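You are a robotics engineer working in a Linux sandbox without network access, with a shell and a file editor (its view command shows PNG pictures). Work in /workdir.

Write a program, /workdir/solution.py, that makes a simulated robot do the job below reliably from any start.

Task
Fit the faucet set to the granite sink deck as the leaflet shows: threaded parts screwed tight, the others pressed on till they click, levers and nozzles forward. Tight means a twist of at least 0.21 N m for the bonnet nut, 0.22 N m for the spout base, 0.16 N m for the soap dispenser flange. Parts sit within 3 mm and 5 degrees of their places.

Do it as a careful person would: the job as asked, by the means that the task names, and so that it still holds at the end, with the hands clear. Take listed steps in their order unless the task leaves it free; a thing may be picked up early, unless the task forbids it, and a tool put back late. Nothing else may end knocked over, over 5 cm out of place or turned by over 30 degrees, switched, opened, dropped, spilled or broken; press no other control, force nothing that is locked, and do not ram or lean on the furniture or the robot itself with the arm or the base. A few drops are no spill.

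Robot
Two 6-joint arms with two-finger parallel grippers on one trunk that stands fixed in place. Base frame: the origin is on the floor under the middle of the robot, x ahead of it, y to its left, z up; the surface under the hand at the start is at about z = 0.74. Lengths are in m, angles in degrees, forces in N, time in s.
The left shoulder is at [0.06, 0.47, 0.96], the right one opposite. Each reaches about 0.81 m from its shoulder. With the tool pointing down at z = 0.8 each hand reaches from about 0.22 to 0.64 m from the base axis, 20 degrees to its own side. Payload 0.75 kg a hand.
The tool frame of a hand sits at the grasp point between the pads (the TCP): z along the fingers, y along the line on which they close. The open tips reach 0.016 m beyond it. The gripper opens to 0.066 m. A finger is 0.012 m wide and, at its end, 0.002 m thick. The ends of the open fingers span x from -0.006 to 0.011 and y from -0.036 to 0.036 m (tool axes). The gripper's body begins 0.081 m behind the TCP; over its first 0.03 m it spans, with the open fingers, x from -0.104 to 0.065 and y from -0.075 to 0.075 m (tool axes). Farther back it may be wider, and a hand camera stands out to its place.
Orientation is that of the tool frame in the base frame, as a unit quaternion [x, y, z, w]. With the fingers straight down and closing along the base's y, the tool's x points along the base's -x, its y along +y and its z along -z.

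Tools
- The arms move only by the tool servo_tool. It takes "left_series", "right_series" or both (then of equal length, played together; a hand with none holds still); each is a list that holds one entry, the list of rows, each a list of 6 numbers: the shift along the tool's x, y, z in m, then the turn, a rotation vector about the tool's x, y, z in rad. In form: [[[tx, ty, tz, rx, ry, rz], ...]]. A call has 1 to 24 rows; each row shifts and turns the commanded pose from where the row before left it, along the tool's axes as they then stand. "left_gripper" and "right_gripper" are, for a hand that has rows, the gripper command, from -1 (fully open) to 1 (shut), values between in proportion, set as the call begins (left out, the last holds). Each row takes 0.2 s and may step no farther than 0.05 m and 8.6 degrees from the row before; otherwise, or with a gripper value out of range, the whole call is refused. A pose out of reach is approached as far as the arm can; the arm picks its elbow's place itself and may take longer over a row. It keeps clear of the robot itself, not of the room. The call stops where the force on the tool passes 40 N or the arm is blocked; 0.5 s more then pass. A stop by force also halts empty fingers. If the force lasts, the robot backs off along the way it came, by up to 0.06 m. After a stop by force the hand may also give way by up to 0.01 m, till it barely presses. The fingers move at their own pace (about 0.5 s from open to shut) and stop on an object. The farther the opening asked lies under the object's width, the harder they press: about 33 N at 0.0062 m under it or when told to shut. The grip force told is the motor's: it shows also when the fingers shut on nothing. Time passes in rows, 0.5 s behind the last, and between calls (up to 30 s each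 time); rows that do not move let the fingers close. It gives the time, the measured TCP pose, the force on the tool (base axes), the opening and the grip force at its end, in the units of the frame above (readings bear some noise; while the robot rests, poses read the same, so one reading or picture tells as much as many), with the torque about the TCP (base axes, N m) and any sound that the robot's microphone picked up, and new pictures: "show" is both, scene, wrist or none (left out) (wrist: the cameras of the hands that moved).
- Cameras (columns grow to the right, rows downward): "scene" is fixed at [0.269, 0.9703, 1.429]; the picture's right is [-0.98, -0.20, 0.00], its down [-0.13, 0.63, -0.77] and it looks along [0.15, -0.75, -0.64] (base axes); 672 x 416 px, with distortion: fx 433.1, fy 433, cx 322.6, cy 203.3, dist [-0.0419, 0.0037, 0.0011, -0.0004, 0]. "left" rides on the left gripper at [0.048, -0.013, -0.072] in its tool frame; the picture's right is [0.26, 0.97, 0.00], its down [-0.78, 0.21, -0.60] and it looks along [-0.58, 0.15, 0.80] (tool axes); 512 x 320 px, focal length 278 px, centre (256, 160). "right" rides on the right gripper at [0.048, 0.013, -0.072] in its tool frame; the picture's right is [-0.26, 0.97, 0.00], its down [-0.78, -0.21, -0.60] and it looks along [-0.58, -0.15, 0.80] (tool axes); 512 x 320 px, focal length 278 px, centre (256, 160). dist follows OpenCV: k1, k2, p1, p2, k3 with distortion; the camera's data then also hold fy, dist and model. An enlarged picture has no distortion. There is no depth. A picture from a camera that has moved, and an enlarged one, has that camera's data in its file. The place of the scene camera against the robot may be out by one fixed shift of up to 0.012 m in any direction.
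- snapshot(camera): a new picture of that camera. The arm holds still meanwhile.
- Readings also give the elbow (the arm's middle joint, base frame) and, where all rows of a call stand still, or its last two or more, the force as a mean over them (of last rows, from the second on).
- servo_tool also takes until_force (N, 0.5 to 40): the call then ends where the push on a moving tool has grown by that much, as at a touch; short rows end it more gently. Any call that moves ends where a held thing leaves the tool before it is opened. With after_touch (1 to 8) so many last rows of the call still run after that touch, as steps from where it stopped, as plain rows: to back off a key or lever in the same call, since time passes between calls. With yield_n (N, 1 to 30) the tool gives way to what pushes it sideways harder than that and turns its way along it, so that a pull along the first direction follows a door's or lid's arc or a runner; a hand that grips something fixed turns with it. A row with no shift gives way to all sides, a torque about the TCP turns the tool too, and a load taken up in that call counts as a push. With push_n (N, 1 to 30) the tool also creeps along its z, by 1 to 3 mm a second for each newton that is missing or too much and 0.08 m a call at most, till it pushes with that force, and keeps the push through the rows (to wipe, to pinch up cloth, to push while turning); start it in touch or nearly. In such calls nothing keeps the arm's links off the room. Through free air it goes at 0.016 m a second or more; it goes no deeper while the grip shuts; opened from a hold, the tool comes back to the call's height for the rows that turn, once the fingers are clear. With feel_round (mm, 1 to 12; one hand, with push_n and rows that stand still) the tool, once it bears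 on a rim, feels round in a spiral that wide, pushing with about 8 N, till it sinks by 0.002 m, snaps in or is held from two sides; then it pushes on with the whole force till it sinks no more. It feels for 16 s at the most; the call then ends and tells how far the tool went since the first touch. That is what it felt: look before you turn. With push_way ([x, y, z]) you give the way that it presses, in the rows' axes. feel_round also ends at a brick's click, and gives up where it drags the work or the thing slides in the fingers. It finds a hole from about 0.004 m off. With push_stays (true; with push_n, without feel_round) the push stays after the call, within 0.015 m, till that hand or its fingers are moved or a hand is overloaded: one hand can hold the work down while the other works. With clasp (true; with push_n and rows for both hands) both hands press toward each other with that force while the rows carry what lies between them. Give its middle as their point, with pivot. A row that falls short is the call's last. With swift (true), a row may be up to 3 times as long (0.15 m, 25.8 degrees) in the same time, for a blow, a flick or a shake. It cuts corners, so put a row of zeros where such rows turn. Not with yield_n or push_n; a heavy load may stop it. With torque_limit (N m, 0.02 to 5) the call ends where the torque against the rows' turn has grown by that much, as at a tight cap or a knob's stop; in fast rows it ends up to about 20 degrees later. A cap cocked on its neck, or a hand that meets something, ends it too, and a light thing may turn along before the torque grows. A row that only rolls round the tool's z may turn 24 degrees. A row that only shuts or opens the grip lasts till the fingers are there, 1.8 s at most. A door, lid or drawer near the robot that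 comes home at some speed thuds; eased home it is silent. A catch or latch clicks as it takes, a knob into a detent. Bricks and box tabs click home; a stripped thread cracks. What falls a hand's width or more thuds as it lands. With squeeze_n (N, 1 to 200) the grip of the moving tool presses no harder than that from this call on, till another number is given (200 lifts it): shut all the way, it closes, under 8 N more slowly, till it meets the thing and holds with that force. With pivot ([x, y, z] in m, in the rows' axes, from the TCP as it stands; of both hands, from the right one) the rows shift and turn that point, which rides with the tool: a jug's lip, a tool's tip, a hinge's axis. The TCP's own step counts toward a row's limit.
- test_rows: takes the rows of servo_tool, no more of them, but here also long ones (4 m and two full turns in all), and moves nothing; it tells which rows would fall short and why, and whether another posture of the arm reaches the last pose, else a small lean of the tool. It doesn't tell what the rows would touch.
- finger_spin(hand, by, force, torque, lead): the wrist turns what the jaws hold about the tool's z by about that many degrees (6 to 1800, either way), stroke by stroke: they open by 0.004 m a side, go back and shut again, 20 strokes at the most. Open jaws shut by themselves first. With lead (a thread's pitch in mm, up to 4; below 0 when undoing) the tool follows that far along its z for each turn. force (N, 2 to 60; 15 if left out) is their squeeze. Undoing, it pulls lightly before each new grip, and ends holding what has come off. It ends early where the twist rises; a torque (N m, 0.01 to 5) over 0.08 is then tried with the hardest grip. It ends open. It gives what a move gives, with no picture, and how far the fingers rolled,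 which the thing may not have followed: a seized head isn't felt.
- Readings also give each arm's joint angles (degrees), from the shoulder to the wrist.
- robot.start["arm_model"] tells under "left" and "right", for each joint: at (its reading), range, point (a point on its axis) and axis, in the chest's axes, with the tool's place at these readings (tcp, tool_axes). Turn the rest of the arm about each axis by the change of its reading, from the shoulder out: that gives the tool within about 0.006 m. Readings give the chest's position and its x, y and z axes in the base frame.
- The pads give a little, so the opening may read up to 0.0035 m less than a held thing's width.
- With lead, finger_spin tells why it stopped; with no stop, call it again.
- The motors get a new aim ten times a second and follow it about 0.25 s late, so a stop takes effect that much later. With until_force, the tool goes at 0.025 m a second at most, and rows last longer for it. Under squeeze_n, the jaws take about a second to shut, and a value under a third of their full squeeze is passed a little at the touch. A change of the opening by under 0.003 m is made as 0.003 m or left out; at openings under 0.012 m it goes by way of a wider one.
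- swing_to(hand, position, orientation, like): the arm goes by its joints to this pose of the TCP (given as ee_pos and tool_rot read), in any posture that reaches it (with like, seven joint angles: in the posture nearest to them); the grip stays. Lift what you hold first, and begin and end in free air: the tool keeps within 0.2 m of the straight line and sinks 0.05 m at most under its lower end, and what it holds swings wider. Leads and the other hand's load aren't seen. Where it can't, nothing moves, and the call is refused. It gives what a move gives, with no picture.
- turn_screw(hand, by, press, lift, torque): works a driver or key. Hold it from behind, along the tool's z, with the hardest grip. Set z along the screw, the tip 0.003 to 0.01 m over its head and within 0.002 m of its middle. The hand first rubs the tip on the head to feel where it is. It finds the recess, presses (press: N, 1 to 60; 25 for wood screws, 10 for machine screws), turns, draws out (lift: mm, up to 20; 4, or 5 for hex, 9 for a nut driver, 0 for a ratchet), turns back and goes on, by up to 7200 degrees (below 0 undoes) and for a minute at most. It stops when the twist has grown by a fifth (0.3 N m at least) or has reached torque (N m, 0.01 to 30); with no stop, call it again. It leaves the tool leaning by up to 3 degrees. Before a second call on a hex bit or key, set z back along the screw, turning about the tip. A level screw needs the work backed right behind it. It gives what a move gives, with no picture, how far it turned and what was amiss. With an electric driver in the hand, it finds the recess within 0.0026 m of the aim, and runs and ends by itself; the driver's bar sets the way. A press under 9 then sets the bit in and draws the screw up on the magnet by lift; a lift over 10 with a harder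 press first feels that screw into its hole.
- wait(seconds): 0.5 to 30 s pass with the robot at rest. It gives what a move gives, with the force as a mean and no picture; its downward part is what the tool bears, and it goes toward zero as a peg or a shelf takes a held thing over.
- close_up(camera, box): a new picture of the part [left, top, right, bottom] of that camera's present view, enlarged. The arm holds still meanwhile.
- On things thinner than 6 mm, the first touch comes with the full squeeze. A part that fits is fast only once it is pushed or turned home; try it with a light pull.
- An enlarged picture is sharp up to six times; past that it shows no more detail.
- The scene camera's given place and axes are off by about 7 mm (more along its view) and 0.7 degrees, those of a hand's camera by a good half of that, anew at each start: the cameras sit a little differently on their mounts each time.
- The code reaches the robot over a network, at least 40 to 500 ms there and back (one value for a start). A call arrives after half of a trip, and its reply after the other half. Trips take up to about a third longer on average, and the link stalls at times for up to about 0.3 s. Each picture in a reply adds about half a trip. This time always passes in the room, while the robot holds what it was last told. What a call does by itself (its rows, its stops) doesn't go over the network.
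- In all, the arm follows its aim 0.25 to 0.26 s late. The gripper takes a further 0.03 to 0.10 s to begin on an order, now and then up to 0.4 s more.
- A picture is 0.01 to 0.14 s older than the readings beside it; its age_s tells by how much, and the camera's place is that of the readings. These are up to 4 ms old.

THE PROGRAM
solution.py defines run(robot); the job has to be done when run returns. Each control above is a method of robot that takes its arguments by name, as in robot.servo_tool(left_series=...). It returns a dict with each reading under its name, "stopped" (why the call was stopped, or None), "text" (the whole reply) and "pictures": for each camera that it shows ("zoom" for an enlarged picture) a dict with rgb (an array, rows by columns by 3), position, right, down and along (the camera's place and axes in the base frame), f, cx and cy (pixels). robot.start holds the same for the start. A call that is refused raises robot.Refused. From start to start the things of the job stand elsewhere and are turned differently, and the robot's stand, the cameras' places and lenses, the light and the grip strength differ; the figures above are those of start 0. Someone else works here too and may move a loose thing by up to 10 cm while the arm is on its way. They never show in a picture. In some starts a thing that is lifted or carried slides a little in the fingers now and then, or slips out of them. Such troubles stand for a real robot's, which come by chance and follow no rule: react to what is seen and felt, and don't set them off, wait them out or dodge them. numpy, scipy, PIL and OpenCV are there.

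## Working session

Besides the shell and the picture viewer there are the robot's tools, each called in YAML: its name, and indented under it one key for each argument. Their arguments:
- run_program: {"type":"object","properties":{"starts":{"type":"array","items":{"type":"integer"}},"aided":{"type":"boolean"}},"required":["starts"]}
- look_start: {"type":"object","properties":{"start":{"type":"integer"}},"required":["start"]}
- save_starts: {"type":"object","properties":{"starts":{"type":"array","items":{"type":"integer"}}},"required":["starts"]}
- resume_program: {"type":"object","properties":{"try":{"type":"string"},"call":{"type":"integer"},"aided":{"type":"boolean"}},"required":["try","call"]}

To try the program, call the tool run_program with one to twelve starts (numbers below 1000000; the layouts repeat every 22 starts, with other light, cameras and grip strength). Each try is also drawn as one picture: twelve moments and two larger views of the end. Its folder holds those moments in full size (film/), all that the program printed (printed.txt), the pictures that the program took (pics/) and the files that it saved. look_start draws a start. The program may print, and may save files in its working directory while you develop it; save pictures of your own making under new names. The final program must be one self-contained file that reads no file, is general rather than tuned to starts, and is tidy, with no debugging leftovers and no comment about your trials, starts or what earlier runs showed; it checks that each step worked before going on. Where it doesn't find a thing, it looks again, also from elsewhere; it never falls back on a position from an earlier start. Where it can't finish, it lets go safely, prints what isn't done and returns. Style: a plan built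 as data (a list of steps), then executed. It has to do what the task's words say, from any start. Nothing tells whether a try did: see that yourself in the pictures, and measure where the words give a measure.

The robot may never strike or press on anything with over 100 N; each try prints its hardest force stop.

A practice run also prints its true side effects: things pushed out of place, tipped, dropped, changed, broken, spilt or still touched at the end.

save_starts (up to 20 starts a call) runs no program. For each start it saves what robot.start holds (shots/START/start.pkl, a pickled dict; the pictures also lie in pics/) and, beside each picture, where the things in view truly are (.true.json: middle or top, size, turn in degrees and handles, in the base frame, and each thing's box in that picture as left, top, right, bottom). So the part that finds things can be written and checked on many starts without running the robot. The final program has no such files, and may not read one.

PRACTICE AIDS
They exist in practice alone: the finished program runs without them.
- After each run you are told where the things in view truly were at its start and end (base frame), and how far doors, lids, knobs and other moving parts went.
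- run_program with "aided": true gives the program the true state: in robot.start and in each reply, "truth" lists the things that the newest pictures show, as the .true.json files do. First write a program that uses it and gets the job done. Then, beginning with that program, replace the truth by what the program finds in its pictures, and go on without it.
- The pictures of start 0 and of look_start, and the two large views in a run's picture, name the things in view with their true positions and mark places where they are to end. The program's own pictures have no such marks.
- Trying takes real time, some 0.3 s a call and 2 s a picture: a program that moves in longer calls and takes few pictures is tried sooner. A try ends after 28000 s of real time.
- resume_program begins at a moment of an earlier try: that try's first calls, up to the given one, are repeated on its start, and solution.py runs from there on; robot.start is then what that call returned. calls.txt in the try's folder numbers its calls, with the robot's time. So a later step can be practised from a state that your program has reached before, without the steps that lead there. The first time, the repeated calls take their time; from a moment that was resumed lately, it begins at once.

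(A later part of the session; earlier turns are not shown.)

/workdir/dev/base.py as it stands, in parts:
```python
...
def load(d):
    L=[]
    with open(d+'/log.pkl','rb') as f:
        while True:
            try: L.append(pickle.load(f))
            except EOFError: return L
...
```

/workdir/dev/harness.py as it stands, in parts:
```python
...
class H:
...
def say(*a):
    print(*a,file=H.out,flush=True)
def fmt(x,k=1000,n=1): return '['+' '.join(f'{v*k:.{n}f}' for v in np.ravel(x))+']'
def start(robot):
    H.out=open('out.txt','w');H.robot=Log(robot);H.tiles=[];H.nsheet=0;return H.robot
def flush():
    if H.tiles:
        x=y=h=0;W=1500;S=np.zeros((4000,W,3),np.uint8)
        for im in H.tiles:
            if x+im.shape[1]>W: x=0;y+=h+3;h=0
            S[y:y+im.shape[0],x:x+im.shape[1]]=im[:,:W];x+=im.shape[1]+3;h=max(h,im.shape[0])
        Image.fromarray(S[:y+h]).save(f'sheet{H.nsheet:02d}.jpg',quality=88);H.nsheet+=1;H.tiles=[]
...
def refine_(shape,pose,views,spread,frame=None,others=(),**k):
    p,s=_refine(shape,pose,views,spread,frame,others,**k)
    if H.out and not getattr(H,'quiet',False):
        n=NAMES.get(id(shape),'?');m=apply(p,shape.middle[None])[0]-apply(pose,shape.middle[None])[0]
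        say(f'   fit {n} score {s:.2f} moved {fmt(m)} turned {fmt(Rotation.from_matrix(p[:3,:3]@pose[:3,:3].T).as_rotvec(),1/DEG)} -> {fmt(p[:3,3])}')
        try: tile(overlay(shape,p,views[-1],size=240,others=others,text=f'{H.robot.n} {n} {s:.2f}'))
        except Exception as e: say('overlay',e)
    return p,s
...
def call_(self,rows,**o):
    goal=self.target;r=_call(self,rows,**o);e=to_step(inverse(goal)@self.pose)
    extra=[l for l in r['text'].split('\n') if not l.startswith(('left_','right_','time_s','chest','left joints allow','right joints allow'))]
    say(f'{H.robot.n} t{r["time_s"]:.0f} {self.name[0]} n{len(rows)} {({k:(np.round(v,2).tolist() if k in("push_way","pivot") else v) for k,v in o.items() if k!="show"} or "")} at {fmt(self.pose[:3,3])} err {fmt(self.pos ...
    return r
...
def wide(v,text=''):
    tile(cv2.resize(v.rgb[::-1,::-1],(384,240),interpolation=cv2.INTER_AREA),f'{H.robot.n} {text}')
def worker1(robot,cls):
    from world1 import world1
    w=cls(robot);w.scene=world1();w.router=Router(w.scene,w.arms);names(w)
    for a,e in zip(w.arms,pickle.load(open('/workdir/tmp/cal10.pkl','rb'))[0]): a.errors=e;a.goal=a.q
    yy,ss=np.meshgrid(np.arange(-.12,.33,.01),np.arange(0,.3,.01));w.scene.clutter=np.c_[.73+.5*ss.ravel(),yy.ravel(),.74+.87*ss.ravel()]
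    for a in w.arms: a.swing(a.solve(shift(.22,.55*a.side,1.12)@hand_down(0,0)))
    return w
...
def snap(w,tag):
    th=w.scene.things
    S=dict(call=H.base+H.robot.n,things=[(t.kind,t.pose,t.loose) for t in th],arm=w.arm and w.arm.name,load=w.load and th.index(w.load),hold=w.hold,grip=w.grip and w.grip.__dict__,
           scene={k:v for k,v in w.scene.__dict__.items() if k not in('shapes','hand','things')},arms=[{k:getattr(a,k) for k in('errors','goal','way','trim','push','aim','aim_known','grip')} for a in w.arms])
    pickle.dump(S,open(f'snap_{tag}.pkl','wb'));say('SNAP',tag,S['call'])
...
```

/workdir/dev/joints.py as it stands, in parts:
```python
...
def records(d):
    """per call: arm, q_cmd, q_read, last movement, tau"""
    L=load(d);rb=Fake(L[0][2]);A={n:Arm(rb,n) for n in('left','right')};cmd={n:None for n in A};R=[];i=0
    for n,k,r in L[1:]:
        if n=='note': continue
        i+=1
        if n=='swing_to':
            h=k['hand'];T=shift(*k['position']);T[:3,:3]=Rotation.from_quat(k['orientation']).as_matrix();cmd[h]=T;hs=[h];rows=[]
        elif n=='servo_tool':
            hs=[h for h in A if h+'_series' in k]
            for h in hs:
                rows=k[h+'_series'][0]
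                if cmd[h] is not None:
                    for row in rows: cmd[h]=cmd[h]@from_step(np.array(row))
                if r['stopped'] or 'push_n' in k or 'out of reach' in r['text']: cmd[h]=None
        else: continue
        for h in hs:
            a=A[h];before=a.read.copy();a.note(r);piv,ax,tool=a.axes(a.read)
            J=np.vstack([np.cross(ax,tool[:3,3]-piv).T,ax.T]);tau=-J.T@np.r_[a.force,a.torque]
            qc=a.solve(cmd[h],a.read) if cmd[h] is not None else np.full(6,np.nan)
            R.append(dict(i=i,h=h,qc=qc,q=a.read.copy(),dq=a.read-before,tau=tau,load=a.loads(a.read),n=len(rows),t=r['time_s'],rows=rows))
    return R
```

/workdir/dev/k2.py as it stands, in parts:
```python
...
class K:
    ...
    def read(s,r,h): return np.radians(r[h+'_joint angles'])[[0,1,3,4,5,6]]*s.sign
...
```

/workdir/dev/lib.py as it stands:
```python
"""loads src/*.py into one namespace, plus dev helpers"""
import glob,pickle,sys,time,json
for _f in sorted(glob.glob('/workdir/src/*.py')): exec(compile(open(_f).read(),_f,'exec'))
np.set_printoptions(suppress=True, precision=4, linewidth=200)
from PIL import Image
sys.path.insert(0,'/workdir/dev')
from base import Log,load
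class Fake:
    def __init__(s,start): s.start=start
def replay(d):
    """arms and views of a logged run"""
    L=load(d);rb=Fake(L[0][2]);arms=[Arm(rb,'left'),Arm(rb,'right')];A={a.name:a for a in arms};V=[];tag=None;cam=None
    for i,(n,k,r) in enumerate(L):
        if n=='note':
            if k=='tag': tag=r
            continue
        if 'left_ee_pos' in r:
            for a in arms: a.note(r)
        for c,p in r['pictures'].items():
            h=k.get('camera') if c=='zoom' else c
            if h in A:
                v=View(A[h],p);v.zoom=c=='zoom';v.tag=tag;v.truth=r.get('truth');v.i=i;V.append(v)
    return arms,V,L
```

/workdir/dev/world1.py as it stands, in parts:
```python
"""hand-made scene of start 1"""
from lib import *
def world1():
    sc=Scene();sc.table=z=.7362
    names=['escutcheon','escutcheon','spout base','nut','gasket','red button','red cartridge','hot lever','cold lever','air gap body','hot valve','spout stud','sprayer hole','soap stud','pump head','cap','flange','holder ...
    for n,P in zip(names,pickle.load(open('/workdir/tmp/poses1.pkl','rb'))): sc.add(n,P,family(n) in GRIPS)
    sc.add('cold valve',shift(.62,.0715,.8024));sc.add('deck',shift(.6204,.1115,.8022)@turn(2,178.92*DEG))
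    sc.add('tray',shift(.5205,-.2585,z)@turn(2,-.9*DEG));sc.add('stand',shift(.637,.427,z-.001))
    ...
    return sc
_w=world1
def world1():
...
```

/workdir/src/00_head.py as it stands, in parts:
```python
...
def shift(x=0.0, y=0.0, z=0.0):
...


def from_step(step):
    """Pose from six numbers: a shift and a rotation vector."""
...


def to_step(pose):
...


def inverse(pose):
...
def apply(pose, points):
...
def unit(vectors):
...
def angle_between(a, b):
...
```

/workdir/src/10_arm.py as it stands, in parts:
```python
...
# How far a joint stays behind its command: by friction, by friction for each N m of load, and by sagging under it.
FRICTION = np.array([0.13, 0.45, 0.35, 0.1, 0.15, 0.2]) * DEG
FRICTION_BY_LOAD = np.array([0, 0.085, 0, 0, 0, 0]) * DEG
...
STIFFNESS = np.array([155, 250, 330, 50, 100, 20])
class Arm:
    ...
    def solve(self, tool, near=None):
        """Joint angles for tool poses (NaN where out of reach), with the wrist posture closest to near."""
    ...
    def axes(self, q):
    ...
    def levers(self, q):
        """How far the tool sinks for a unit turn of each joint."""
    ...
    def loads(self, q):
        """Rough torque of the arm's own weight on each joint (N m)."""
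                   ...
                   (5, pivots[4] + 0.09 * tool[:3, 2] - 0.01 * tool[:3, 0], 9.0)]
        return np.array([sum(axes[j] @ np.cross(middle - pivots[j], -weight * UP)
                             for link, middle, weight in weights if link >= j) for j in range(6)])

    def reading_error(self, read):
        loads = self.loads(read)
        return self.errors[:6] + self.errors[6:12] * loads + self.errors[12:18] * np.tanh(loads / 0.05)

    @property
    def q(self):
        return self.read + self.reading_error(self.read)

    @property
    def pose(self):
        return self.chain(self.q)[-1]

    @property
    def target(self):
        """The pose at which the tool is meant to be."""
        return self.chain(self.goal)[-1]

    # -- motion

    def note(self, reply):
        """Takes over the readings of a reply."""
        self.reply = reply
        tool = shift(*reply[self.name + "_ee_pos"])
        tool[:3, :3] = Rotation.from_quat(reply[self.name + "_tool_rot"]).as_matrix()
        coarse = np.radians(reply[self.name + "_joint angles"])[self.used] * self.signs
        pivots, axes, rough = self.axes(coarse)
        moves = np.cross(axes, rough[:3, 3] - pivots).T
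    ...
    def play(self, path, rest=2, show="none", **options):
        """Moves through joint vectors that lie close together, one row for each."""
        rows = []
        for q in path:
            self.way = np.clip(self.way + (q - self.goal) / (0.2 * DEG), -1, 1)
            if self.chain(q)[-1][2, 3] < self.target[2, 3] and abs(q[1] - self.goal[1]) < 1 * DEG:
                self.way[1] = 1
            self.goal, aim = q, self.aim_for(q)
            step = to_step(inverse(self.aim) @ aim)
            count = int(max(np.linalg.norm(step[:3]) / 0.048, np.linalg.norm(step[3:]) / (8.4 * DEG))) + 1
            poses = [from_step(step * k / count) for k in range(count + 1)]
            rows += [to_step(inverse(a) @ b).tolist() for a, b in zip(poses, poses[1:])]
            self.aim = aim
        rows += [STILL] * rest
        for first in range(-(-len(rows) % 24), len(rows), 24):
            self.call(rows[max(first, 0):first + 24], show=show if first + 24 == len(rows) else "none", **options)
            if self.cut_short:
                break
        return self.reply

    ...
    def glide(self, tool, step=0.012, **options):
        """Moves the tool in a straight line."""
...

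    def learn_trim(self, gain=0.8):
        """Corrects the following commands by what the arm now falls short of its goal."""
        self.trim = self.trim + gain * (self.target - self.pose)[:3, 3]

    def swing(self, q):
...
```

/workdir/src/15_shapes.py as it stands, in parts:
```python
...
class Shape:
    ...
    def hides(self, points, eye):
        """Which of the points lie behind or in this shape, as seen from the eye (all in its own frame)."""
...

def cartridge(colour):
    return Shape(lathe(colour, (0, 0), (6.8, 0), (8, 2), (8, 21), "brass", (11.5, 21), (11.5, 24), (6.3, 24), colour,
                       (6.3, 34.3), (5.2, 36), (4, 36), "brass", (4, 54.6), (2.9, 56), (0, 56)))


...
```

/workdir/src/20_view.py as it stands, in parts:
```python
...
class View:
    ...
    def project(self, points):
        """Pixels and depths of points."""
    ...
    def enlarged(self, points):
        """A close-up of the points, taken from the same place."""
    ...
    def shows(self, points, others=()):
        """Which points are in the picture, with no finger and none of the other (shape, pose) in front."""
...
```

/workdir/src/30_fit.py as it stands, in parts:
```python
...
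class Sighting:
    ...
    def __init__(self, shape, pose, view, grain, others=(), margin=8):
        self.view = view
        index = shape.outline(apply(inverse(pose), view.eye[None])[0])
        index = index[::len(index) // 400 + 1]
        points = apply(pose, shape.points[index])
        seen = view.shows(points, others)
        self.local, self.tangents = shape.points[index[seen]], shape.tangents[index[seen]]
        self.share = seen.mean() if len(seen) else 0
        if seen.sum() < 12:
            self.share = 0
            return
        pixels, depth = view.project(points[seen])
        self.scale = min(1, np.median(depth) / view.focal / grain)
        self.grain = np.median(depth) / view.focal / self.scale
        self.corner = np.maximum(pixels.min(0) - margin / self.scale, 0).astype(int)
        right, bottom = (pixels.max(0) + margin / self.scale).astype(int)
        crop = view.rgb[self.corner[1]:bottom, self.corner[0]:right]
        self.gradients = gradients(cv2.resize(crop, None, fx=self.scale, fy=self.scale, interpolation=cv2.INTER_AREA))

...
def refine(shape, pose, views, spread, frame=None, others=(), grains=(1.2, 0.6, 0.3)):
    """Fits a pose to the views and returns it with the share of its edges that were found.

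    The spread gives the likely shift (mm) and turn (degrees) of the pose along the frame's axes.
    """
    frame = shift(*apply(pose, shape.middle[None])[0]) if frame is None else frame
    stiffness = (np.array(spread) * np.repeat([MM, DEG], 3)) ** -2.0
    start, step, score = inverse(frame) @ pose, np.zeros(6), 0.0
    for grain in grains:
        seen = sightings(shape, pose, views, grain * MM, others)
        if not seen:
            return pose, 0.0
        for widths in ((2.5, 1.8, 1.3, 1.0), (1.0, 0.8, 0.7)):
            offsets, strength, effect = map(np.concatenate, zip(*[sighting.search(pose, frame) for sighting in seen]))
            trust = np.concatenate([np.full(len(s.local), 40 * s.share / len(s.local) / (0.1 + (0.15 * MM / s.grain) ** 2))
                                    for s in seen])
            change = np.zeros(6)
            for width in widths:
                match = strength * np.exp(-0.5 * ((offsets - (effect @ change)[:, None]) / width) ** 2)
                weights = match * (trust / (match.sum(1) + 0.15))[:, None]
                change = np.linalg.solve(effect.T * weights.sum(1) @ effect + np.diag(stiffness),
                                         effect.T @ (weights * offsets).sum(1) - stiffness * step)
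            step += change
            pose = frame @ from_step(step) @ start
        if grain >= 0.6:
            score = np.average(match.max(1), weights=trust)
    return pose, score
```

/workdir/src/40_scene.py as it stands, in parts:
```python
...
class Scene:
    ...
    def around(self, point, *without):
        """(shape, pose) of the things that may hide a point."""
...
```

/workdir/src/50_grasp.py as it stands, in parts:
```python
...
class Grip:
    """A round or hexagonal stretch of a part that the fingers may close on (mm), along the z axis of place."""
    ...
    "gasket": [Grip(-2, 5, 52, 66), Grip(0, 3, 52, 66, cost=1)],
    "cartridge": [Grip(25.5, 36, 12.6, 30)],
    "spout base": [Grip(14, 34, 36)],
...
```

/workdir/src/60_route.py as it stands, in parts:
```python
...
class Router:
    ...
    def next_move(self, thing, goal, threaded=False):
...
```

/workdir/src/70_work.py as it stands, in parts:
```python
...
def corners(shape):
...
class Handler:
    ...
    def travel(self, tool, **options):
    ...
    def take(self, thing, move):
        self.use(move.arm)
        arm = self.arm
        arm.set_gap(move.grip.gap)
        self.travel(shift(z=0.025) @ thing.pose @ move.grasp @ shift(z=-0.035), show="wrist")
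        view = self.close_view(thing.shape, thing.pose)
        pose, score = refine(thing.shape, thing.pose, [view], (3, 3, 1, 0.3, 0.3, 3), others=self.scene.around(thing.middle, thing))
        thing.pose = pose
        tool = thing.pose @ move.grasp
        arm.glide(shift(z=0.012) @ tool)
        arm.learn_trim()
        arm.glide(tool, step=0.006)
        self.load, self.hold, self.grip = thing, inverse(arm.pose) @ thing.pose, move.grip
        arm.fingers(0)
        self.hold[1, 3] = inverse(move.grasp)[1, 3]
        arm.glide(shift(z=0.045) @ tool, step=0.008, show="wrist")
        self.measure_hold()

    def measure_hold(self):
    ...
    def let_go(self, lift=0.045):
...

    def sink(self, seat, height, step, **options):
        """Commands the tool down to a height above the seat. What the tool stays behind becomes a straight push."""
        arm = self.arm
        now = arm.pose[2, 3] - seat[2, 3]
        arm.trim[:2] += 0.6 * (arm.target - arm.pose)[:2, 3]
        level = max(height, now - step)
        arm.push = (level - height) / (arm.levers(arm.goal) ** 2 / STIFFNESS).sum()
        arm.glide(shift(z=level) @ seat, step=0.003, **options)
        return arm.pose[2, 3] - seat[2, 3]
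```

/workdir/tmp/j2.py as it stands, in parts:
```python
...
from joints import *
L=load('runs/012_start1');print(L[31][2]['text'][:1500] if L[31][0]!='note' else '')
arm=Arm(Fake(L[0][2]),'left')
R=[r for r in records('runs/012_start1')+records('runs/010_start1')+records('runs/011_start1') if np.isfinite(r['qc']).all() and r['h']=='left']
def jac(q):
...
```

resume_program:
  try: "014_start1"
  call: 126
  aided: true

```text
start 1: the program ran to its end; ended at 279 s after 17 calls; force stops 0; side effects: fs hot cartridge is still touched; picture: runs/015_start1/film.png
truly, at the start (base frame, m): granite sink deck middle [0.626, 0.106, 0.791], turned -91.0 degrees; red faucet cartridge middle [0.556, -0.235, 0.796], turned -91.0 degrees; handle escutcheon middle [0.396, 0.408, 0.758], turned 118.0 degrees; blue faucet cartridge middle [0.555, -0.291, 0.796], turned -91.0 degrees; handle escutcheon middle [0.435, -0.36, 0.758], turned -175.0 degrees; spout gasket middle [0.439, -0.26, 0.787], turned -91.0 degrees; soap pump middle [0.735, -0.301, 0.748], turned -171.0 degrees; side sprayer middle [0.478, 0.211, 0.754], turned -79.0 degrees; bonnet nut middle [0.366, 0.273, 0.748], turned -64.0 degrees; hot lever handle middle [0.489, 0.269, 0.756], turned -88.0 degrees; red index button middle [0.5, -0.233, 0.779], turned -91.0 degrees; bonnet nut middle [0.501, 0.094, 0.748], turned 143.0 degrees; cold lever handle middle [0.4, -0.049, 0.756], turned -63.0 degrees; blue index button middle [0.499, -0.289, 0.779], turned -91.0 degrees; spout base middle [0.455, -0.155, 0.76], turned 161.0 degrees; gooseneck spout middle [0.676, 0.423, 0.848], turned -90.0 degrees
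truly, at the end (base frame, m): granite sink deck middle [0.626, 0.106, 0.791], turned -91.0 degrees; red faucet cartridge middle [0.63, 0.226, 0.838], turned -76.0 degrees; handle escutcheon middle [0.396, 0.408, 0.758], turned 118.0 degrees; blue faucet cartridge middle [0.624, 0.066, 0.837], turned -37.0 degrees; handle escutcheon middle [0.435, -0.36, 0.758], turned -175.0 degrees; spout gasket middle [0.439, -0.26, 0.787], turned -92.0 degrees; soap pump middle [0.735, -0.301, 0.748], turned -171.0 degrees; side sprayer middle [0.478, 0.211, 0.754], turned -79.0 degrees; bonnet nut middle [0.366, 0.273, 0.748], turned -64.0 degrees; hot lever handle middle [0.489, 0.269, 0.756], turned -88.0 degrees; red index button middle [0.5, -0.234, 0.779], turned -92.0 degrees; bonnet nut middle [0.501, 0.094, 0.748], turned 143.0 degrees; cold lever handle middle [0.4, -0.049, 0.756], turned -63.0 degrees; blue index button middle [0.499, -0.29, 0.779], turned -92.0 degrees; spout base middle [0.455, -0.155, 0.76], turned 161.0 degrees; gooseneck spout middle [0.676, 0.423, 0.848], turned -90.0 degrees
```

```bash
cd /workdir; cut -c1-200 runs/015_start1/out.txt
```

```text
['stopped', 'text', 'time_s', 'left_ee_pos', 'left_tool_rot', 'left_wrist_force', 'left_mean force', 'left_torque', 'left_finger_gap', 'left_grip_force', 'left_joint angles', 'left_elbow', 'right_ee_p
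2 t250 l n15  at [563.8 68.3 884.6] err [1.3 0.2 -0.3] [-0.1 -0.2 -0.3] F[9 -9 -2] T[0.08 0.09 0.09] gap 30.3 
4 t253 l n7  at [566.2 228.1 885.7] err [0.9 -1.1 1.0] [-0.4 -0.2 0.2] F[7 -5 -3] T[-0.03 -0.03 -0.08] gap 30.3 
6 t258 l n15  at [622.7 234.0 889.8] err [1.2 1.7 1.7] [-0.0 -0.2 0.1] F[2 -2 3] T[0.04 0.17 0.01] gap 30.3 
7 t261 l n9  at [623.0 233.4 863.2] err [1.5 1.1 0.1] [-0.1 -0.2 0.1] F[3 -1 3] T[0.07 0.20 -0.02] gap 30.3 
8 t263 l n6  at [622.1 232.7 848.1] err [0.6 0.4 0.1] [0.1 -0.1 0.5] F[3 -1 3] T[0.05 0.17 0.00] gap 30.3 
9 t265 l n2  at [621.8 232.6 847.3] err [0.2 0.3 -0.8] [-0.1 -0.0 0.4] F[3 -1 5] T[0.19 0.14 -0.02] gap 11.6 
10 t266 l n3  at [621.7 232.5 847.3] err [0.2 0.2 -0.7] [-0.0 -0.0 0.5] F[-5 2 2] T[-0.16 -0.15 -0.04] gap 11.6 push -2 
[[0.808, 0.865]]
11 t268 l n3  at [621.7 232.5 847.3] err [0.1 0.2 -0.7] [0.0 -0.0 0.4] F[1 -0 3] T[0.13 0.15 -0.05] gap 11.6 push -4 
[[0.808, 0.865]]
12 t270 l n3  at [621.8 232.6 847.4] err [0.3 0.3 -0.6] [-0.0 -0.1 0.4] F[2 -1 3] T[0.08 0.22 -0.03] gap 11.6 push -6 
[[0.808, 0.865]]
13 t272 l n3  at [621.7 232.6 847.5] err [0.2 0.3 -0.6] [-0.0 -0.1 0.4] F[-5 2 -2] T[-0.15 -0.10 0.00] gap 11.6 push -9 
[[0.808, 0.865]]
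14 t273 l n3  at [622.3 232.5 847.6] err [0.8 0.3 -0.4] [-0.2 -0.2 0.4] F[4 -2 -2] T[0.18 0.25 -0.01] gap 11.6 push -12 
[[0.809, 0.865]]
15 t275 l n3  at [622.4 232.5 847.9] err [0.8 0.2 -0.2] [-0.3 -0.2 0.4] F[-7 3 -8] T[-0.06 -0.07 0.01] gap 11.6 push -16 
[[0.809, 0.865]]
16 t277 l n3  at [623.1 232.2 848.7] err [1.5 -0.0 0.7] [-0.3 -0.4 0.4] F[-0 -0 -7] T[0.02 0.27 -0.02] gap 11.6 push -20 
[[0.809, 0.866]]
17 t278 l n3  at [623.1 232.2 849.4] err [1.6 -0.1 1.4] [-0.2 -0.5 0.3] F[-5 2 -12] T[-0.01 0.13 0.00] gap 11.6 push -25 
[[0.81, 0.867]]
```

View /workdir/runs/015_start1/sheet00.jpg

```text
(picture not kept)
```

```bash
cd /workdir; cat > tmp/j7.py <<'EOF'
import sys; sys.path.insert(0,'/workdir/dev')
from joints import *
R=records('runs/014_start1')
for r in R:
    if r['i'] in(17,19,20,21,22,24,25,28,29,30,31,78,80,81,82,85,86,89,90,91): print(r['i'],r['t'],'lead',np.round((r['qc']-r['q'])/DEG,2),'dq',np.round(r['dq']/DEG,2),'q',np.round(r['q']/DEG,1),'load',np.round(r['load'][[1,2,4]],1))
EOF
python3 tmp/j7.py
```

```text
17 49.5 lead [-0.19 -0.39 -0.62 -0.06 -0.51 -0.08] dq [-64.25  75.18 -51.35  -1.37 -41.81 -19.6 ] q [-45.7  52.4  49.8  -4.8  55.1   2.8] load [10.   4.2  0.4]
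19 52.5 lead [-0.24 -0.21 -1.14  0.21 -0.17 -0.4 ] dq [-0.09  6.12 -3.29 -0.8  -2.8   0.2 ] q [-45.8  58.6  46.5  -5.6  52.3   3. ] load [10.2  4.2  0.4]
20 54.5 lead [-0.16 -0.68 -0.47 -0.   -0.51 -0.23] dq [-0.11  1.77 -0.41  0.2  -0.9  -0.1 ] q [-45.9  60.3  46.1  -5.4  51.4   2.9] load [10.2  4.1  0.4]
21 56.1 lead [-0.15 -0.81 -0.2  -0.   -0.52 -0.23] dq [-0.01  0.12 -0.27 -0.    0.01  0.  ] q [-45.9  60.5  45.8  -5.4  51.4   2.9] load [10.2  4.1  0.4]
22 58.7 lead [-0.02 -2.73 -1.19 -0.21  0.6   0.2 ] dq [-0.13 -4.41 -0.83  0.39  4.37 -0.7 ] q [-46.   56.   45.   -5.   55.8   2.2] load [10.2  4.2  0.4]
24 63.0 lead [ 0.06 -0.83  0.65 -0.01 -0.51 -0.31] dq [ 23.39 -13.    11.1    3.     2.6   -7.1 ] q [-22.6  43.   56.1  -2.   58.4  -4.9] load [9.5 4.2 0.4]
25 64.9 lead [ 0.06 -0.6   0.18  0.01 -0.25 -0.36] dq [-0.    0.47  1.9  -0.   -2.39  0.  ] q [-22.6  43.5  58.   -2.   56.   -4.9] load [9.5 4.2 0.4]
28 68.4 lead [-0.13 -0.97 -0.18  0.25 -0.1  -0.62] dq [-0.    0.18  2.22 -0.   -1.87  0.  ] q [-22.6  43.7  60.2  -2.   54.1  -4.9] load [9.4 4.2 0.4]
29 70.1 lead [-0.19 -0.51 -0.34  0.3  -0.19 -0.72] dq [-0.01  0.    0.09 -0.   -0.31  0.  ] q [-22.6  43.7  60.3  -2.   53.8  -4.9] load [9.4 4.2 0.4]
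30 71.9 lead [-0.1  -0.41 -0.27 -0.17 -0.35 -0.02] dq [-0.15  0.28  0.    0.51 -0.29 -0.8 ] q [-22.8  44.   60.3  -1.5  53.5  -5.7] load [9.4 4.2 0.4]
31 73.6 lead [-0.08 -0.4  -0.11 -0.24 -0.48 -0.  ] dq [-0.07  0.32  0.03  0.11 -0.38 -0.1 ] q [-22.9  44.3  60.3  -1.4  53.1  -5.8] load [9.5 4.2 0.4]
78 167.1 lead [ 0.01  0.06 -1.55 -0.06  0.18  0.23] dq [-69.97  62.14 -28.94  36.31 -47.19 -84.4 ] q [-61.3  45.8  71.4  42.6  42.5 -81.6] load [9.2 3.9 0.2]
80 170.2 lead [ 0.25 -0.55 -0.92  0.18 -0.23  0.02] dq [ 1.57  6.94 -5.3   0.69 -1.82 -0.4 ] q [-59.7  52.7  66.1  43.3  40.7 -82. ] load [9.6 3.8 0.1]
81 172.1 lead [ 0.14 -0.68 -0.63  0.36 -0.3  -0.34] dq [ 0.2   1.51 -0.89  0.4  -0.49 -0.4 ] q [-59.5  54.2  65.2  43.7  40.2 -82.4] load [9.6 3.8 0.1]
82 173.7 lead [ 0.13 -0.81 -0.37  0.37 -0.32 -0.34] dq [ 0.    0.13 -0.26 -0.01  0.02  0.  ] q [-59.5  54.3  64.9  43.7  40.2 -82.4] load [9.6 3.8 0.1]
85 180.3 lead [ 0.14 -0.73  0.56 -0.82 -0.58  0.7 ] dq [ 27.74  -0.52 -13.5  -60.01  -4.9  102.9 ] q [-31.6  48.8  51.7 -19.7  38.8  25.3] load [10.   4.4  0.6]
86 182.3 lead [ 0.16 -0.53  0.06 -0.42 -0.34  0.32] dq [-0.02  0.65  1.61 -1.1  -2.11  1.3 ] q [-31.6  49.4  53.3 -20.8  36.7  26.6] load [10.   4.4  0.5]
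89 186.0 lead [-0.01 -0.57  0.05 -0.47 -0.32  0.16] dq [ 0.04  0.21  1.6  -0.89 -1.7   1.  ] q [-31.6  49.6  54.9 -21.7  35.   27.6] load [10.   4.4  0.5]
90 187.7 lead [-0.09 -0.49 -0.18 -0.3  -0.28 -0.01] dq [-0.02  0.19  0.5  -0.3  -0.59  0.3 ] q [-31.6  49.8  55.4 -22.   34.4  27.9] load [10.   4.4  0.5]
91 189.4 lead [-0.16 -0.48 -0.19 -0.28 -0.21 -0.11] dq [-0.02  0.37  0.06 -0.11 -0.52  0.2 ] q [-31.6  50.2  55.5 -22.1  33.9  28.1] load [10.   4.4  0.5]
```

```bash
cd /workdir; cat > tmp/j8.py <<'EOF'
import sys; sys.path.insert(0,'/workdir/dev')
from joints import *
from scipy.optimize import least_squares
import os
def series(d,h,skip=lambda i:False):
    L=load(d);a=Arm(Fake(L[0][2]),h);cmd=None;i=0;Q=[];M=[];t=0
    for n,k,r in L[1:]:
        if n=='note': continue
        i+=1
        if n=='swing_to' and k['hand']==h:
            cmd=shift(*k['position']);cmd[:3,:3]=Rotation.from_quat(k['orientation']).as_matrix();a.note(r);Q+=[a.solve(cmd,a.read)]*10;t=r['time_s']
        elif n=='servo_tool' and h+'_series' in k and cmd is not None:
            rows=k[h+'_series'][0]
            if r['stopped'] or 'push_n' in k or 'out of reach' in r['text']: break
            Q+=[Q[-1]]*int(np.clip(round((r['time_s']-t)*10)-2*len(rows)-5,0,60));t=r['time_s']
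            for row in rows:
                for _ in range(2): cmd=cmd@from_step(np.array(row)/2);Q.append(a.solve(cmd,Q[-1]))
                cmd=cmd@inverse(from_step(np.array(row)/2)@from_step(np.array(row)/2))@from_step(np.array(row))
            Q+=[Q[-1]]*5;a.note(r)
            if not skip(i) and len(rows)>1 and not any(rows[-1]): M.append((len(Q)-1,a.read.copy(),i))
    Q=np.array(Q);J=[];Ld=[]
    for q in Q:
        piv,ax,tool=a.axes(q);J.append(np.vstack([np.cross(ax,tool[:3,3]-piv).T,ax.T]));Ld.append(a.loads(q))
    return Q,np.array(J),np.array(Ld),M
if not os.path.exists('tmp/ser.pkl'):
    S=[series('runs/014_start1','left',lambda i:30<i<59 or 91<i<124),series('runs/014_start1','right',lambda i:i in(11,12,72,73)),series('runs/012_start1','right',lambda i:i in(11,12,52,53)),series('runs/011_start1','left'),series('runs/011_start1','right'),series('runs/008_start2','left')]
    pickle.dump(S,open('tmp/ser.pkl','wb'))
S=pickle.load(open('tmp/ser.pkl','rb'));print([(len(s[0]),len(s[3])) for s in S])
def sim(p,s):
    Q,J,Ld,M=s;lam,w=p[:2];f=p[2:8]*DEG;sag=np.r_[0,p[8:12],0]*DEG;fl=np.r_[0,p[12:14],0,0,0]*DEG
    W=np.array([1,1,1,w,w,w])[:,None];A=lam**2*np.linalg.inv(np.swapaxes(W*J,1,2)@(W*J)+lam**2*np.eye(6))
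    dQ=np.diff(Q,axis=0,prepend=Q[:1]);d=np.zeros(6);q=Q[0].copy();out=np.zeros_like(Q);F=f+fl*np.abs(Ld);C=Q+sag*Ld
    for k in range(len(Q)):
        d=A[k]@(d+dQ[k]);c=C[k]-d;q=np.minimum(np.maximum(q,c-F[k]),c+F[k]);out[k]=q
    return np.array([out[k]-r for k,r,i in M]),J[[k for k,r,i in M]]
def res(p):
    R=[]
    for s in S[:5]:
        e,J=sim(p,s);R.append(np.c_[e/DEG*2,(J[:,:3]@e[...,None])[...,0]*1e3])
    return np.vstack(R).ravel()
for lam,w in((1e-4,.3),(.15,.3),(.2,.1)):
    p=np.array([lam,w,.13,.45,.2,.1,.15,.2,.18,.08,.5,.5,.085,0]);r=least_squares(res,p,loss='soft_l1',max_nfev=12,diff_step=None,x_scale=.1);e=res(r.x).reshape(-1,9)
    print(r.x.round(3),'\n  rms',(e.std(0)/[2,2,2,2,2,2,1,1,1]).round(2),flush=True)
EOF
timeout 560 python3 tmp/j8.py
```

```text
[(1769, 21), (727, 16), (725, 16), (2389, 33), (1532, 17), (1924, 68)]
[ 0.084  1.68   0.127  0.466  0.435  0.108  0.181  0.172  0.182  0.1    0.64   0.242  0.083 -0.005] 
  rms [0.17 0.24 0.33 0.2  0.23 0.27 1.02 0.85 1.36]
[ 0.063  0.63   0.124  0.469  0.484  0.109  0.175  0.179  0.181  0.1    0.619  0.229  0.081 -0.02 ] 
  rms [0.17 0.24 0.34 0.2  0.23 0.27 1.02 0.9  1.33]
[ 0.084  1.661  0.127  0.466  0.435  0.108  0.181  0.172  0.182  0.1    0.64   0.242  0.083 -0.005] 
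  rms [0.17 0.24 0.33 0.2  0.23 0.27 1.02 0.85 1.36]
```

```bash
cd /workdir; cat > tmp/j9.py <<'EOF'
exec(open('tmp/j8.py').read().split('def sim')[0])
from scipy.signal import lfilter
def feats(s,tau,width):
    Q,J,Ld,M=s;dQ=np.diff(Q,axis=0,prepend=Q[:1]);a=math.exp(-.1/tau);v=lfilter([1],[1,-a],dQ,axis=0)
    w=np.zeros(6);Wy=np.zeros_like(Q)
    for k in range(len(Q)): w=np.clip(w+dQ[k]/(width*DEG),-1,1);Wy[k]=w
    ks=[k for k,r,i in M];return v[ks]/DEG,Wy[ks],Ld[ks],(Q[ks]-np.array([r for k,r,i in M]))/DEG
for width in(.15,.5,1.5):
 for tau in(.3,.6,1.2,3):
  v,w,l,y=map(np.vstack,zip(*[feats(s,tau,width) for s in S[:5]]));o=[]
  for j in range(6):
    X=np.c_[w[:,j],l[:,j],w[:,j]*abs(l[:,j]),np.tanh(v[:,j]/2)];c=np.linalg.lstsq(X,y[:,j],rcond=None)[0];o.append(f'{np.std(y[:,j]-X@c):.2f}')
    if j in(1,2,4): o.append(str(c.round(2)))
  print(width,tau,*o)
v,w,l,y=map(np.vstack,zip(*[feats(s,1.2,.3) for s in S[:5]]));E=[]
for j in range(6):
    X=np.c_[w[:,j],l[:,j],w[:,j]*abs(l[:,j])];E.append(y[:,j]-X@np.linalg.lstsq(X,y[:,j],rcond=None)[0])
print(np.corrcoef(E).round(2))
EOF
python3 tmp/j9.py
```

```text
[(1769, 21), (727, 16), (725, 16), (2389, 33), (1532, 17), (1924, 68)]
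0.15 0.3 0.17 0.37 [ 0.45 -0.17  0.07  2.14] 0.35 [ 0.43 -0.11 -0.04  3.64] 0.19 0.23 [ 0.07 -0.32  0.2   1.73] 0.27
0.15 0.6 0.17 0.34 [ 0.14 -0.17  0.09  0.63] 0.34 [ 0.11 -0.1   0.04  0.5 ] 0.19 0.22 [-0.   -0.35  0.31  0.36] 0.27
0.15 1.2 0.17 0.29 [-0.17 -0.17  0.1   0.64] 0.34 [ 0.02 -0.1   0.06  0.3 ] 0.19 0.23 [-0.04 -0.39  0.27  0.24] 0.27
0.15 3 0.17 0.32 [ 0.09 -0.17  0.08  0.49] 0.36 [ 0.4  -0.1  -0.02  0.16] 0.19 0.23 [-0.04 -0.35  0.17  0.22] 0.27
0.5 0.3 0.17 0.25 [ 0.37 -0.18  0.09  1.4 ] 0.34 [ 0.39 -0.1  -0.02  2.78] 0.19 0.23 [ 0.07 -0.32  0.21  1.61] 0.27
0.5 0.6 0.17 0.24 [ 0.23 -0.18  0.1   0.37] 0.33 [ 0.1  -0.1   0.05  0.4 ] 0.19 0.22 [-0.01 -0.36  0.32  0.36] 0.27
0.5 1.2 0.17 0.23 [ 0.1  -0.18  0.1   0.37] 0.34 [ 0.04 -0.1   0.06  0.24] 0.19 0.23 [-0.04 -0.39  0.27  0.24] 0.27
0.5 3 0.18 0.24 [ 0.25 -0.18  0.08  0.25] 0.35 [ 0.49 -0.1  -0.03  0.07] 0.19 0.23 [-0.04 -0.35  0.16  0.22] 0.27
1.5 0.3 0.18 0.24 [ 0.31 -0.18  0.09  1.5 ] 0.36 [ 0.02 -0.1   0.07  3.3 ] 0.20 0.23 [ 0.06 -0.33  0.24  1.69] 0.27
1.5 0.6 0.18 0.23 [ 0.2  -0.18  0.1   0.36] 0.35 [-0.34 -0.09  0.15  0.48] 0.20 0.22 [-0.03 -0.36  0.36  0.38] 0.27
1.5 1.2 0.18 0.22 [ 0.1  -0.18  0.1   0.34] 0.36 [-0.46 -0.09  0.18  0.31] 0.19 0.23 [-0.08 -0.4   0.31  0.28] 0.27
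1.5 3 0.19 0.23 [ 0.23 -0.18  0.09  0.24] 0.38 [ 0.28 -0.09  0.03  0.03] 0.20 0.23 [-0.12 -0.36  0.22  0.29] 0.27
[[ 1.    0.13 -0.07 -0.32  0.13  0.74]
 [ 0.13  1.   -0.76 -0.1   0.32  0.13]
 [-0.07 -0.76  1.    0.05 -0.6  -0.12]
 [-0.32 -0.1   0.05  1.    0.02 -0.65]
 [ 0.13  0.32 -0.6   0.02  1.    0.06]
 [ 0.74  0.13 -0.12 -0.65  0.06  1.  ]]
```

```bash
cd /workdir
python3 - <<'EOF'
s=open('src/10_arm.py').read()
s=s.replace("FRICTION = np.array([0.13, 0.45, 0.35, 0.1, 0.15, 0.2]) * DEG","FRICTION = np.array([0.13, 0.43, 0.33, 0.1, 0.17, 0.17]) * DEG")
s=s.replace("(q - self.goal) / (0.2 * DEG)","(q - self.goal) / (0.3 * DEG)")
s=s.replace('''    def learn_trim(self, gain=0.8):
        """Corrects the following commands by what the arm now falls short of its goal."""
        self.trim = self.trim + gain * (self.target - self.pose)[:3, 3]
''','''    def learn_trim(self, gain=(0.7, 0.7, 0.7)):
        """Corrects the following commands by what the arm now falls short of its goal."""
        self.trim = self.trim + np.multiply(gain, (self.target - self.pose)[:3, 3])

    def descend(self, tool, stops=(0.016, 0.006), **options):
        """Comes down to a pose by way of stops above it, at which the aim is corrected."""
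        for height in stops:
            self.glide(shift(z=height) @ tool, step=0.008)
            self.learn_trim()
        return self.glide(tool, step=0.004, **options)
''')
open('src/10_arm.py','w').write(s)
s=open('src/15_shapes.py').read()
s=s.replace('''def cartridge(colour):''','''class Group:
    """Several (shape, pose) that are matched to pictures as one."""

    def __init__(self, members):
        self.members = members
        self.points = np.vstack([apply(pose, shape.points) for shape, pose in members])
        self.tangents = np.vstack([shape.tangents @ pose[:3, :3].T for shape, pose in members])
        self.firsts = np.cumsum([0] + [len(shape.points) for shape, _ in members])
        self.middle = (self.points.min(0) + self.points.max(0)) / 2

    def outline(self, eye):
        eyes = [apply(inverse(pose), eye[None])[0] for _, pose in self.members]
        drawn = np.concatenate([first + shape.outline(local) for first, (shape, _), local in zip(self.firsts, self.members, eyes)])
        for first, last, (shape, pose), local in zip(self.firsts, self.firsts[1:], self.members, eyes):
            points = self.points[drawn] + 3 * shape.cell * unit(eye - self.points[drawn])
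            drawn = drawn[((drawn >= first) & (drawn < last)) | ~shape.hides(apply(inverse(pose), points), local)]
        return drawn


def cartridge(colour):''')
open('src/15_shapes.py','w').write(s)
s=open('src/30_fit.py').read()
s=s.replace('''        index = index[::len(index) // 400 + 1]
        points = apply(pose, shape.points[index])
        seen = view.shows(points, others)
        self.local, self.tangents = shape.points[index[seen]], shape.tangents[index[seen]]
        self.share = seen.mean() if len(seen) else 0
        if seen.sum() < 12:
            self.share = 0
            return
        pixels, depth = view.project(points[seen])
''','''        seen = index[view.shows(apply(pose, shape.points[index]), others)]
        self.share = len(seen) / len(index) if len(seen) >= 12 else 0
        if not self.share:
            return
        seen = seen[::len(seen) // 500 + 1]
        self.local, self.tangents = shape.points[seen], shape.tangents[seen]
        pixels, depth = view.project(apply(pose, self.local))
''')
s=s.replace("40 * s.share / len(s.local)","40 * math.sqrt(s.share) / len(s.local)")
open('src/30_fit.py','w').write(s)
s=open('src/50_grasp.py').read()
s=s.replace('Grip(25.5, 36, 12.6, 30)','Grip(27, 36, 12.6, 30)')
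open('src/50_grasp.py','w').write(s)
s=open('src/70_work.py').read()
s=s.replace('''        arm.glide(shift(z=0.012) @ tool)
        arm.learn_trim()
        arm.glide(tool, step=0.006)
''','''        arm.descend(tool)
''')
s=s[:s.index('    def sink(')]
s+='''    def set_down(self, pose):
        tool = pose @ inverse(self.hold)
        self.travel(shift(z=0.03) @ tool)
        self.arm.descend(shift(z=-MM) @ tool)
        self.let_go()
'''
open('src/70_work.py','w').write(s)
EOF
cat > src/80_fitter.py <<'EOF'
# ---------------------------------------------------------------- fitting parts to the deck

STATIONS = {"air gap body": -200, "hot valve": -120, "spout stud": -40, "cold valve": 40, "sprayer hole": 120, "soap stud": 200}


@dataclass(frozen=True)
class Step:
    """A part, its station, and the heights over the deck (mm) where it is home and where it first meets its seat."""
    part: str
    station: str
    seat: float
    entry: float
    twist: float = 0.0


class Fitter(Handler):

    def home(self, step):
        return self.scene.first("deck").pose @ shift(0, STATIONS[step.station] * MM, step.seat * MM)

    def assembly(self):
        return Group([(thing.shape, thing.pose) for thing in self.scene.things
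                      if not thing.loose and thing.kind not in ("tray", "stand")])

    def deck_error(self, view, point, others=()):
        """How the deck near a point lies against where it is thought to be, as this view shows it."""
        error, score = refine(self.assembly(), np.eye(4), [view], (2, 2, 2, 0.2, 0.2, 0.2), shift(*point), others)
        return error

    def line_up(self, step, goal):
        """Brings the load over its seat, and returns the goal as seen from there."""
        arm = self.arm
        over = shift(z=(step.entry - step.seat) * MM)
        tool = over @ goal @ inverse(self.hold)
        back = unit(tool[:3, 0] * [1, 1, 0]) * (0.012 + 0.03 * math.sin(angle_between(tool[:3, 2], -UP)))
        self.travel(shift(*back + 0.024 * UP) @ tool, show="wrist")
        view = arm.view()
        self.measure_hold()
        goal = self.deck_error(view, (over @ goal)[:3, 3], [(self.load.shape, view.tool @ self.hold)]) @ goal
        arm.descend(shift(z=0.003) @ over @ goal @ inverse(self.hold), stops=(0.02, 0.009))
        return goal

    def sink(self, seat, height, **options):
        """Commands the tool down to a height above the seat. What the tool stays behind becomes a straight push."""
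        arm = self.arm
        arm.learn_trim((0.6, 0.6, 0))
        level = max(height, arm.pose[2, 3] - seat[2, 3] - 0.005)
        arm.push = (level - height) / arm.give
        arm.glide(shift(z=level) @ seat, step=0.003, **options)
        return arm.pose[2, 3] - seat[2, 3]

    def press(self, seat, force):
        """Pushes straight down until the tool sinks no more under the force; returns its height over the seat."""
        arm = self.arm
        height = now = arm.target[2, 3] - seat[2, 3]
        for _ in range(40):
            before, limit = now, now - 0.005 - force * arm.give
            height = max(height - 0.004 - min(arm.push, 4) * arm.give, limit)
            now = self.sink(seat, height)
            if arm.cut_short or height == limit and before - now < 0.4 * MM:
                break
        arm.push = 0
        arm.glide(shift(z=now - MM) @ seat)
        return now
EOF
python3 - <<'EOF'
s=open('/workdir/src/10_arm.py').read()
s=s.replace('''    # -- motion
''','''    @property
    def give(self):
        """How far the tool yields upward for each newton."""
        return (self.levers(self.goal) ** 2 / STIFFNESS).sum()

    # -- motion
''')
open('/workdir/src/10_arm.py','w').write(s)
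s=open('/workdir/dev/world1.py').read()
s+='''
_w2=world1
def world1():
    sc=_w2();sc.table=.7362;D=sc.first('deck');D.pose=shift(-.001,.0003,0)@D.pose
    for k,y in STATIONS.items(): sc.first(k).pose=D.pose@shift(0,y*MM,0)
    return sc
'''
open('/workdir/dev/world1.py','w').write(s)
s=open('/workdir/dev/harness.py').read()
s=s.replace("""say(f'{H.robot.n} t{r["time_s"]:.0f} ""","""say(f'{H.base+H.robot.n} t{r["time_s"]:.0f} """)
s=s.replace("""text=f'{H.robot.n} {n} {s:.2f}'""","""text=f'{H.base+H.robot.n} {n} {s:.2f}'""")
s+='''
def truth(w,name):
    return [(t['centre'],t['foot_top_z'],t['yaw'],t['tilt']) for t in w.arm.reply.get('truth',[]) if name in t['name']]
def bring(w,step,th=None):
    th=th or min((t for t in w.scene.things if t.kind==step.part and t.loose),key=lambda t:np.linalg.norm(t.middle-w.home(step)[:3,3]))
    while True:
        m=w.router.next_move(th,w.home(step),bool(step.twist));say('MOVE',th.kind,m.arm.name,m.final,round(m.cost,1),fmt(m.pose[:3,3]),'tilt',fmt((m.pose@m.grasp)[:3,2],1,2),f'real {time.time()-H.t0:.0f}')
        w.take(th,m);say('hold',fmt(to_step(m.grasp@w.hold)[:3]),fmt(to_step(m.grasp@w.hold)[3:],1/DEG))
        if m.final: return th,m
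        w.set_down(m.pose);th.pose=m.pose
def check(w,step,th):
    v=w.arm.view();z=v.enlarged(apply(th.pose,corners(th.shape)));E=w.deck_error(v,th.pose[:3,3],[(th.shape,th.pose)])
    p,s=refine(th.shape,th.pose,[z],(.5,.5,3,.5,.5,3),others=w.scene.around(th.middle,th));st=to_step(inverse(E@w.home(step))@p)
    say('CHECK',th.kind,fmt(st[:3]),fmt(st[3:],1/DEG),f'seat {step.seat+st[2]*1e3:.1f}');return st
'''
open('/workdir/dev/harness.py','w').write(s)
EOF
cat > solution.py <<'EOF'
import sys; sys.path.insert(0,'/workdir/dev')
from harness import *
def run(robot):
    robot=start(robot);w=worker1(robot,Fitter);sc=w.scene
    try:
        for step in(Step('red cartridge','hot valve',2.4,22),Step('blue cartridge','cold valve',2.4,22)):
            th,m=bring(w,step);goal=w.line_up(step,m.pose);say('pressed to',w.press(goal@inverse(w.hold),27)*1e3);w.let_go();check(w,step,th);th.pose=w.home(step);th.loose=False
        snap(w,'carts')
        step=Step('gasket','spout stud',0,25);th,m=bring(w,step);goal=w.line_up(step,m.pose);wide(w.arm.view());say('pressed to',w.press(goal@inverse(w.hold),6)*1e3);wide(w.arm.view());say(truth(w,'gasket'))
        w.let_go();check(w,step,th);say(truth(w,'gasket'));snap(w,'gasket')
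        step=Step('nut','hot valve',13,58);th,m=bring(w,step);goal=w.line_up(step,m.pose);wide(w.arm.view());say('pressed to',w.press(goal@inverse(w.hold),4)*1e3);wide(w.arm.view());say(truth(w,'nut'));snap(w,'nut')
        say('real',time.time()-H.t0)
    finally: flush()
EOF
```

```text
(no output)
```

run_program:
  starts: [1]
  aided: true

```text
start 1: the program crashed; ended at 196 s after 92 calls; force stops 0; side effects: none; picture: runs/016_start1/film.png
truly, at the start (base frame, m): granite sink deck middle [0.626, 0.106, 0.791], turned -91.0 degrees; red faucet cartridge middle [0.556, -0.235, 0.796], turned -91.0 degrees; handle escutcheon middle [0.396, 0.408, 0.758], turned 118.0 degrees; blue faucet cartridge middle [0.555, -0.291, 0.796], turned -91.0 degrees; handle escutcheon middle [0.435, -0.36, 0.758], turned -175.0 degrees; spout gasket middle [0.439, -0.26, 0.787], turned -91.0 degrees; soap pump middle [0.735, -0.301, 0.748], turned -171.0 degrees; side sprayer middle [0.478, 0.211, 0.754], turned -79.0 degrees; bonnet nut middle [0.366, 0.273, 0.748], turned -64.0 degrees; hot lever handle middle [0.489, 0.269, 0.756], turned -88.0 degrees; red index button middle [0.5, -0.233, 0.779], turned -91.0 degrees; bonnet nut middle [0.501, 0.094, 0.748], turned 143.0 degrees; cold lever handle middle [0.4, -0.049, 0.756], turned -63.0 degrees; blue index button middle [0.499, -0.289, 0.779], turned -91.0 degrees; spout base middle [0.455, -0.155, 0.76], turned 161.0 degrees; gooseneck spout middle [0.676, 0.423, 0.848], turned -90.0 degrees
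truly, at the end (base frame, m): granite sink deck middle [0.626, 0.106, 0.791], turned -91.0 degrees; handle escutcheon middle [0.396, 0.408, 0.758], turned 118.0 degrees; blue faucet cartridge middle [0.55, 0.0, 0.753], turned -170.0 degrees; handle escutcheon middle [0.435, -0.36, 0.758], turned -175.0 degrees; spout gasket middle [0.436, -0.26, 0.787], turned -92.0 degrees; soap pump middle [0.735, -0.301, 0.748], turned -171.0 degrees; side sprayer middle [0.478, 0.211, 0.754], turned -79.0 degrees; bonnet nut middle [0.366, 0.273, 0.748], turned -64.0 degrees; hot lever handle middle [0.489, 0.269, 0.756], turned -88.0 degrees; red index button middle [0.498, -0.234, 0.779], turned -92.0 degrees; bonnet nut middle [0.501, 0.094, 0.748], turned 143.0 degrees; cold lever handle middle [0.4, -0.049, 0.756], turned -63.0 degrees; blue index button middle [0.497, -0.29, 0.779], turned -92.0 degrees; spout base middle [0.455, -0.155, 0.76], turned 161.0 degrees; gooseneck spout middle [0.676, 0.423, 0.848], turned -90.0 degrees; soap dispenser flange middle [0.37, -0.157, 0.752], turned -172.0 degrees
Traceback (most recent call last):
  File "solution.py", line 9, in run
    step=Step('gasket','spout stud',0,25);th,m=bring(w,step);goal=w.line_up(step,m.pose);wide(w.arm.view());say('pressed to',w.press(goal@inverse(w.hold),6)*1e3);wide(w.arm.view());say(truth(w,'gasket'))
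                                               ~~~~~^^^^^^^^
  File "/workdir/dev/harness.py", line 95, in bring
    m=w.router.next_move(th,w.home(step),bool(step.twist));say('MOVE',th.kind,m.arm.name,m.final,round(m.cost,1),fmt(m.pose[:3,3]),'tilt',fmt((m.pose@m.grasp)[:3,2],1,2),f'real {time.time()-H.t0:.0f}')
  File "/workdir/src/60_route.py", line 60, in next_move
    raise Failed(f"no way to {'fit' if takers else 'take'} the {thing.kind}")
lib.Failed: no way to fit the gasket
```

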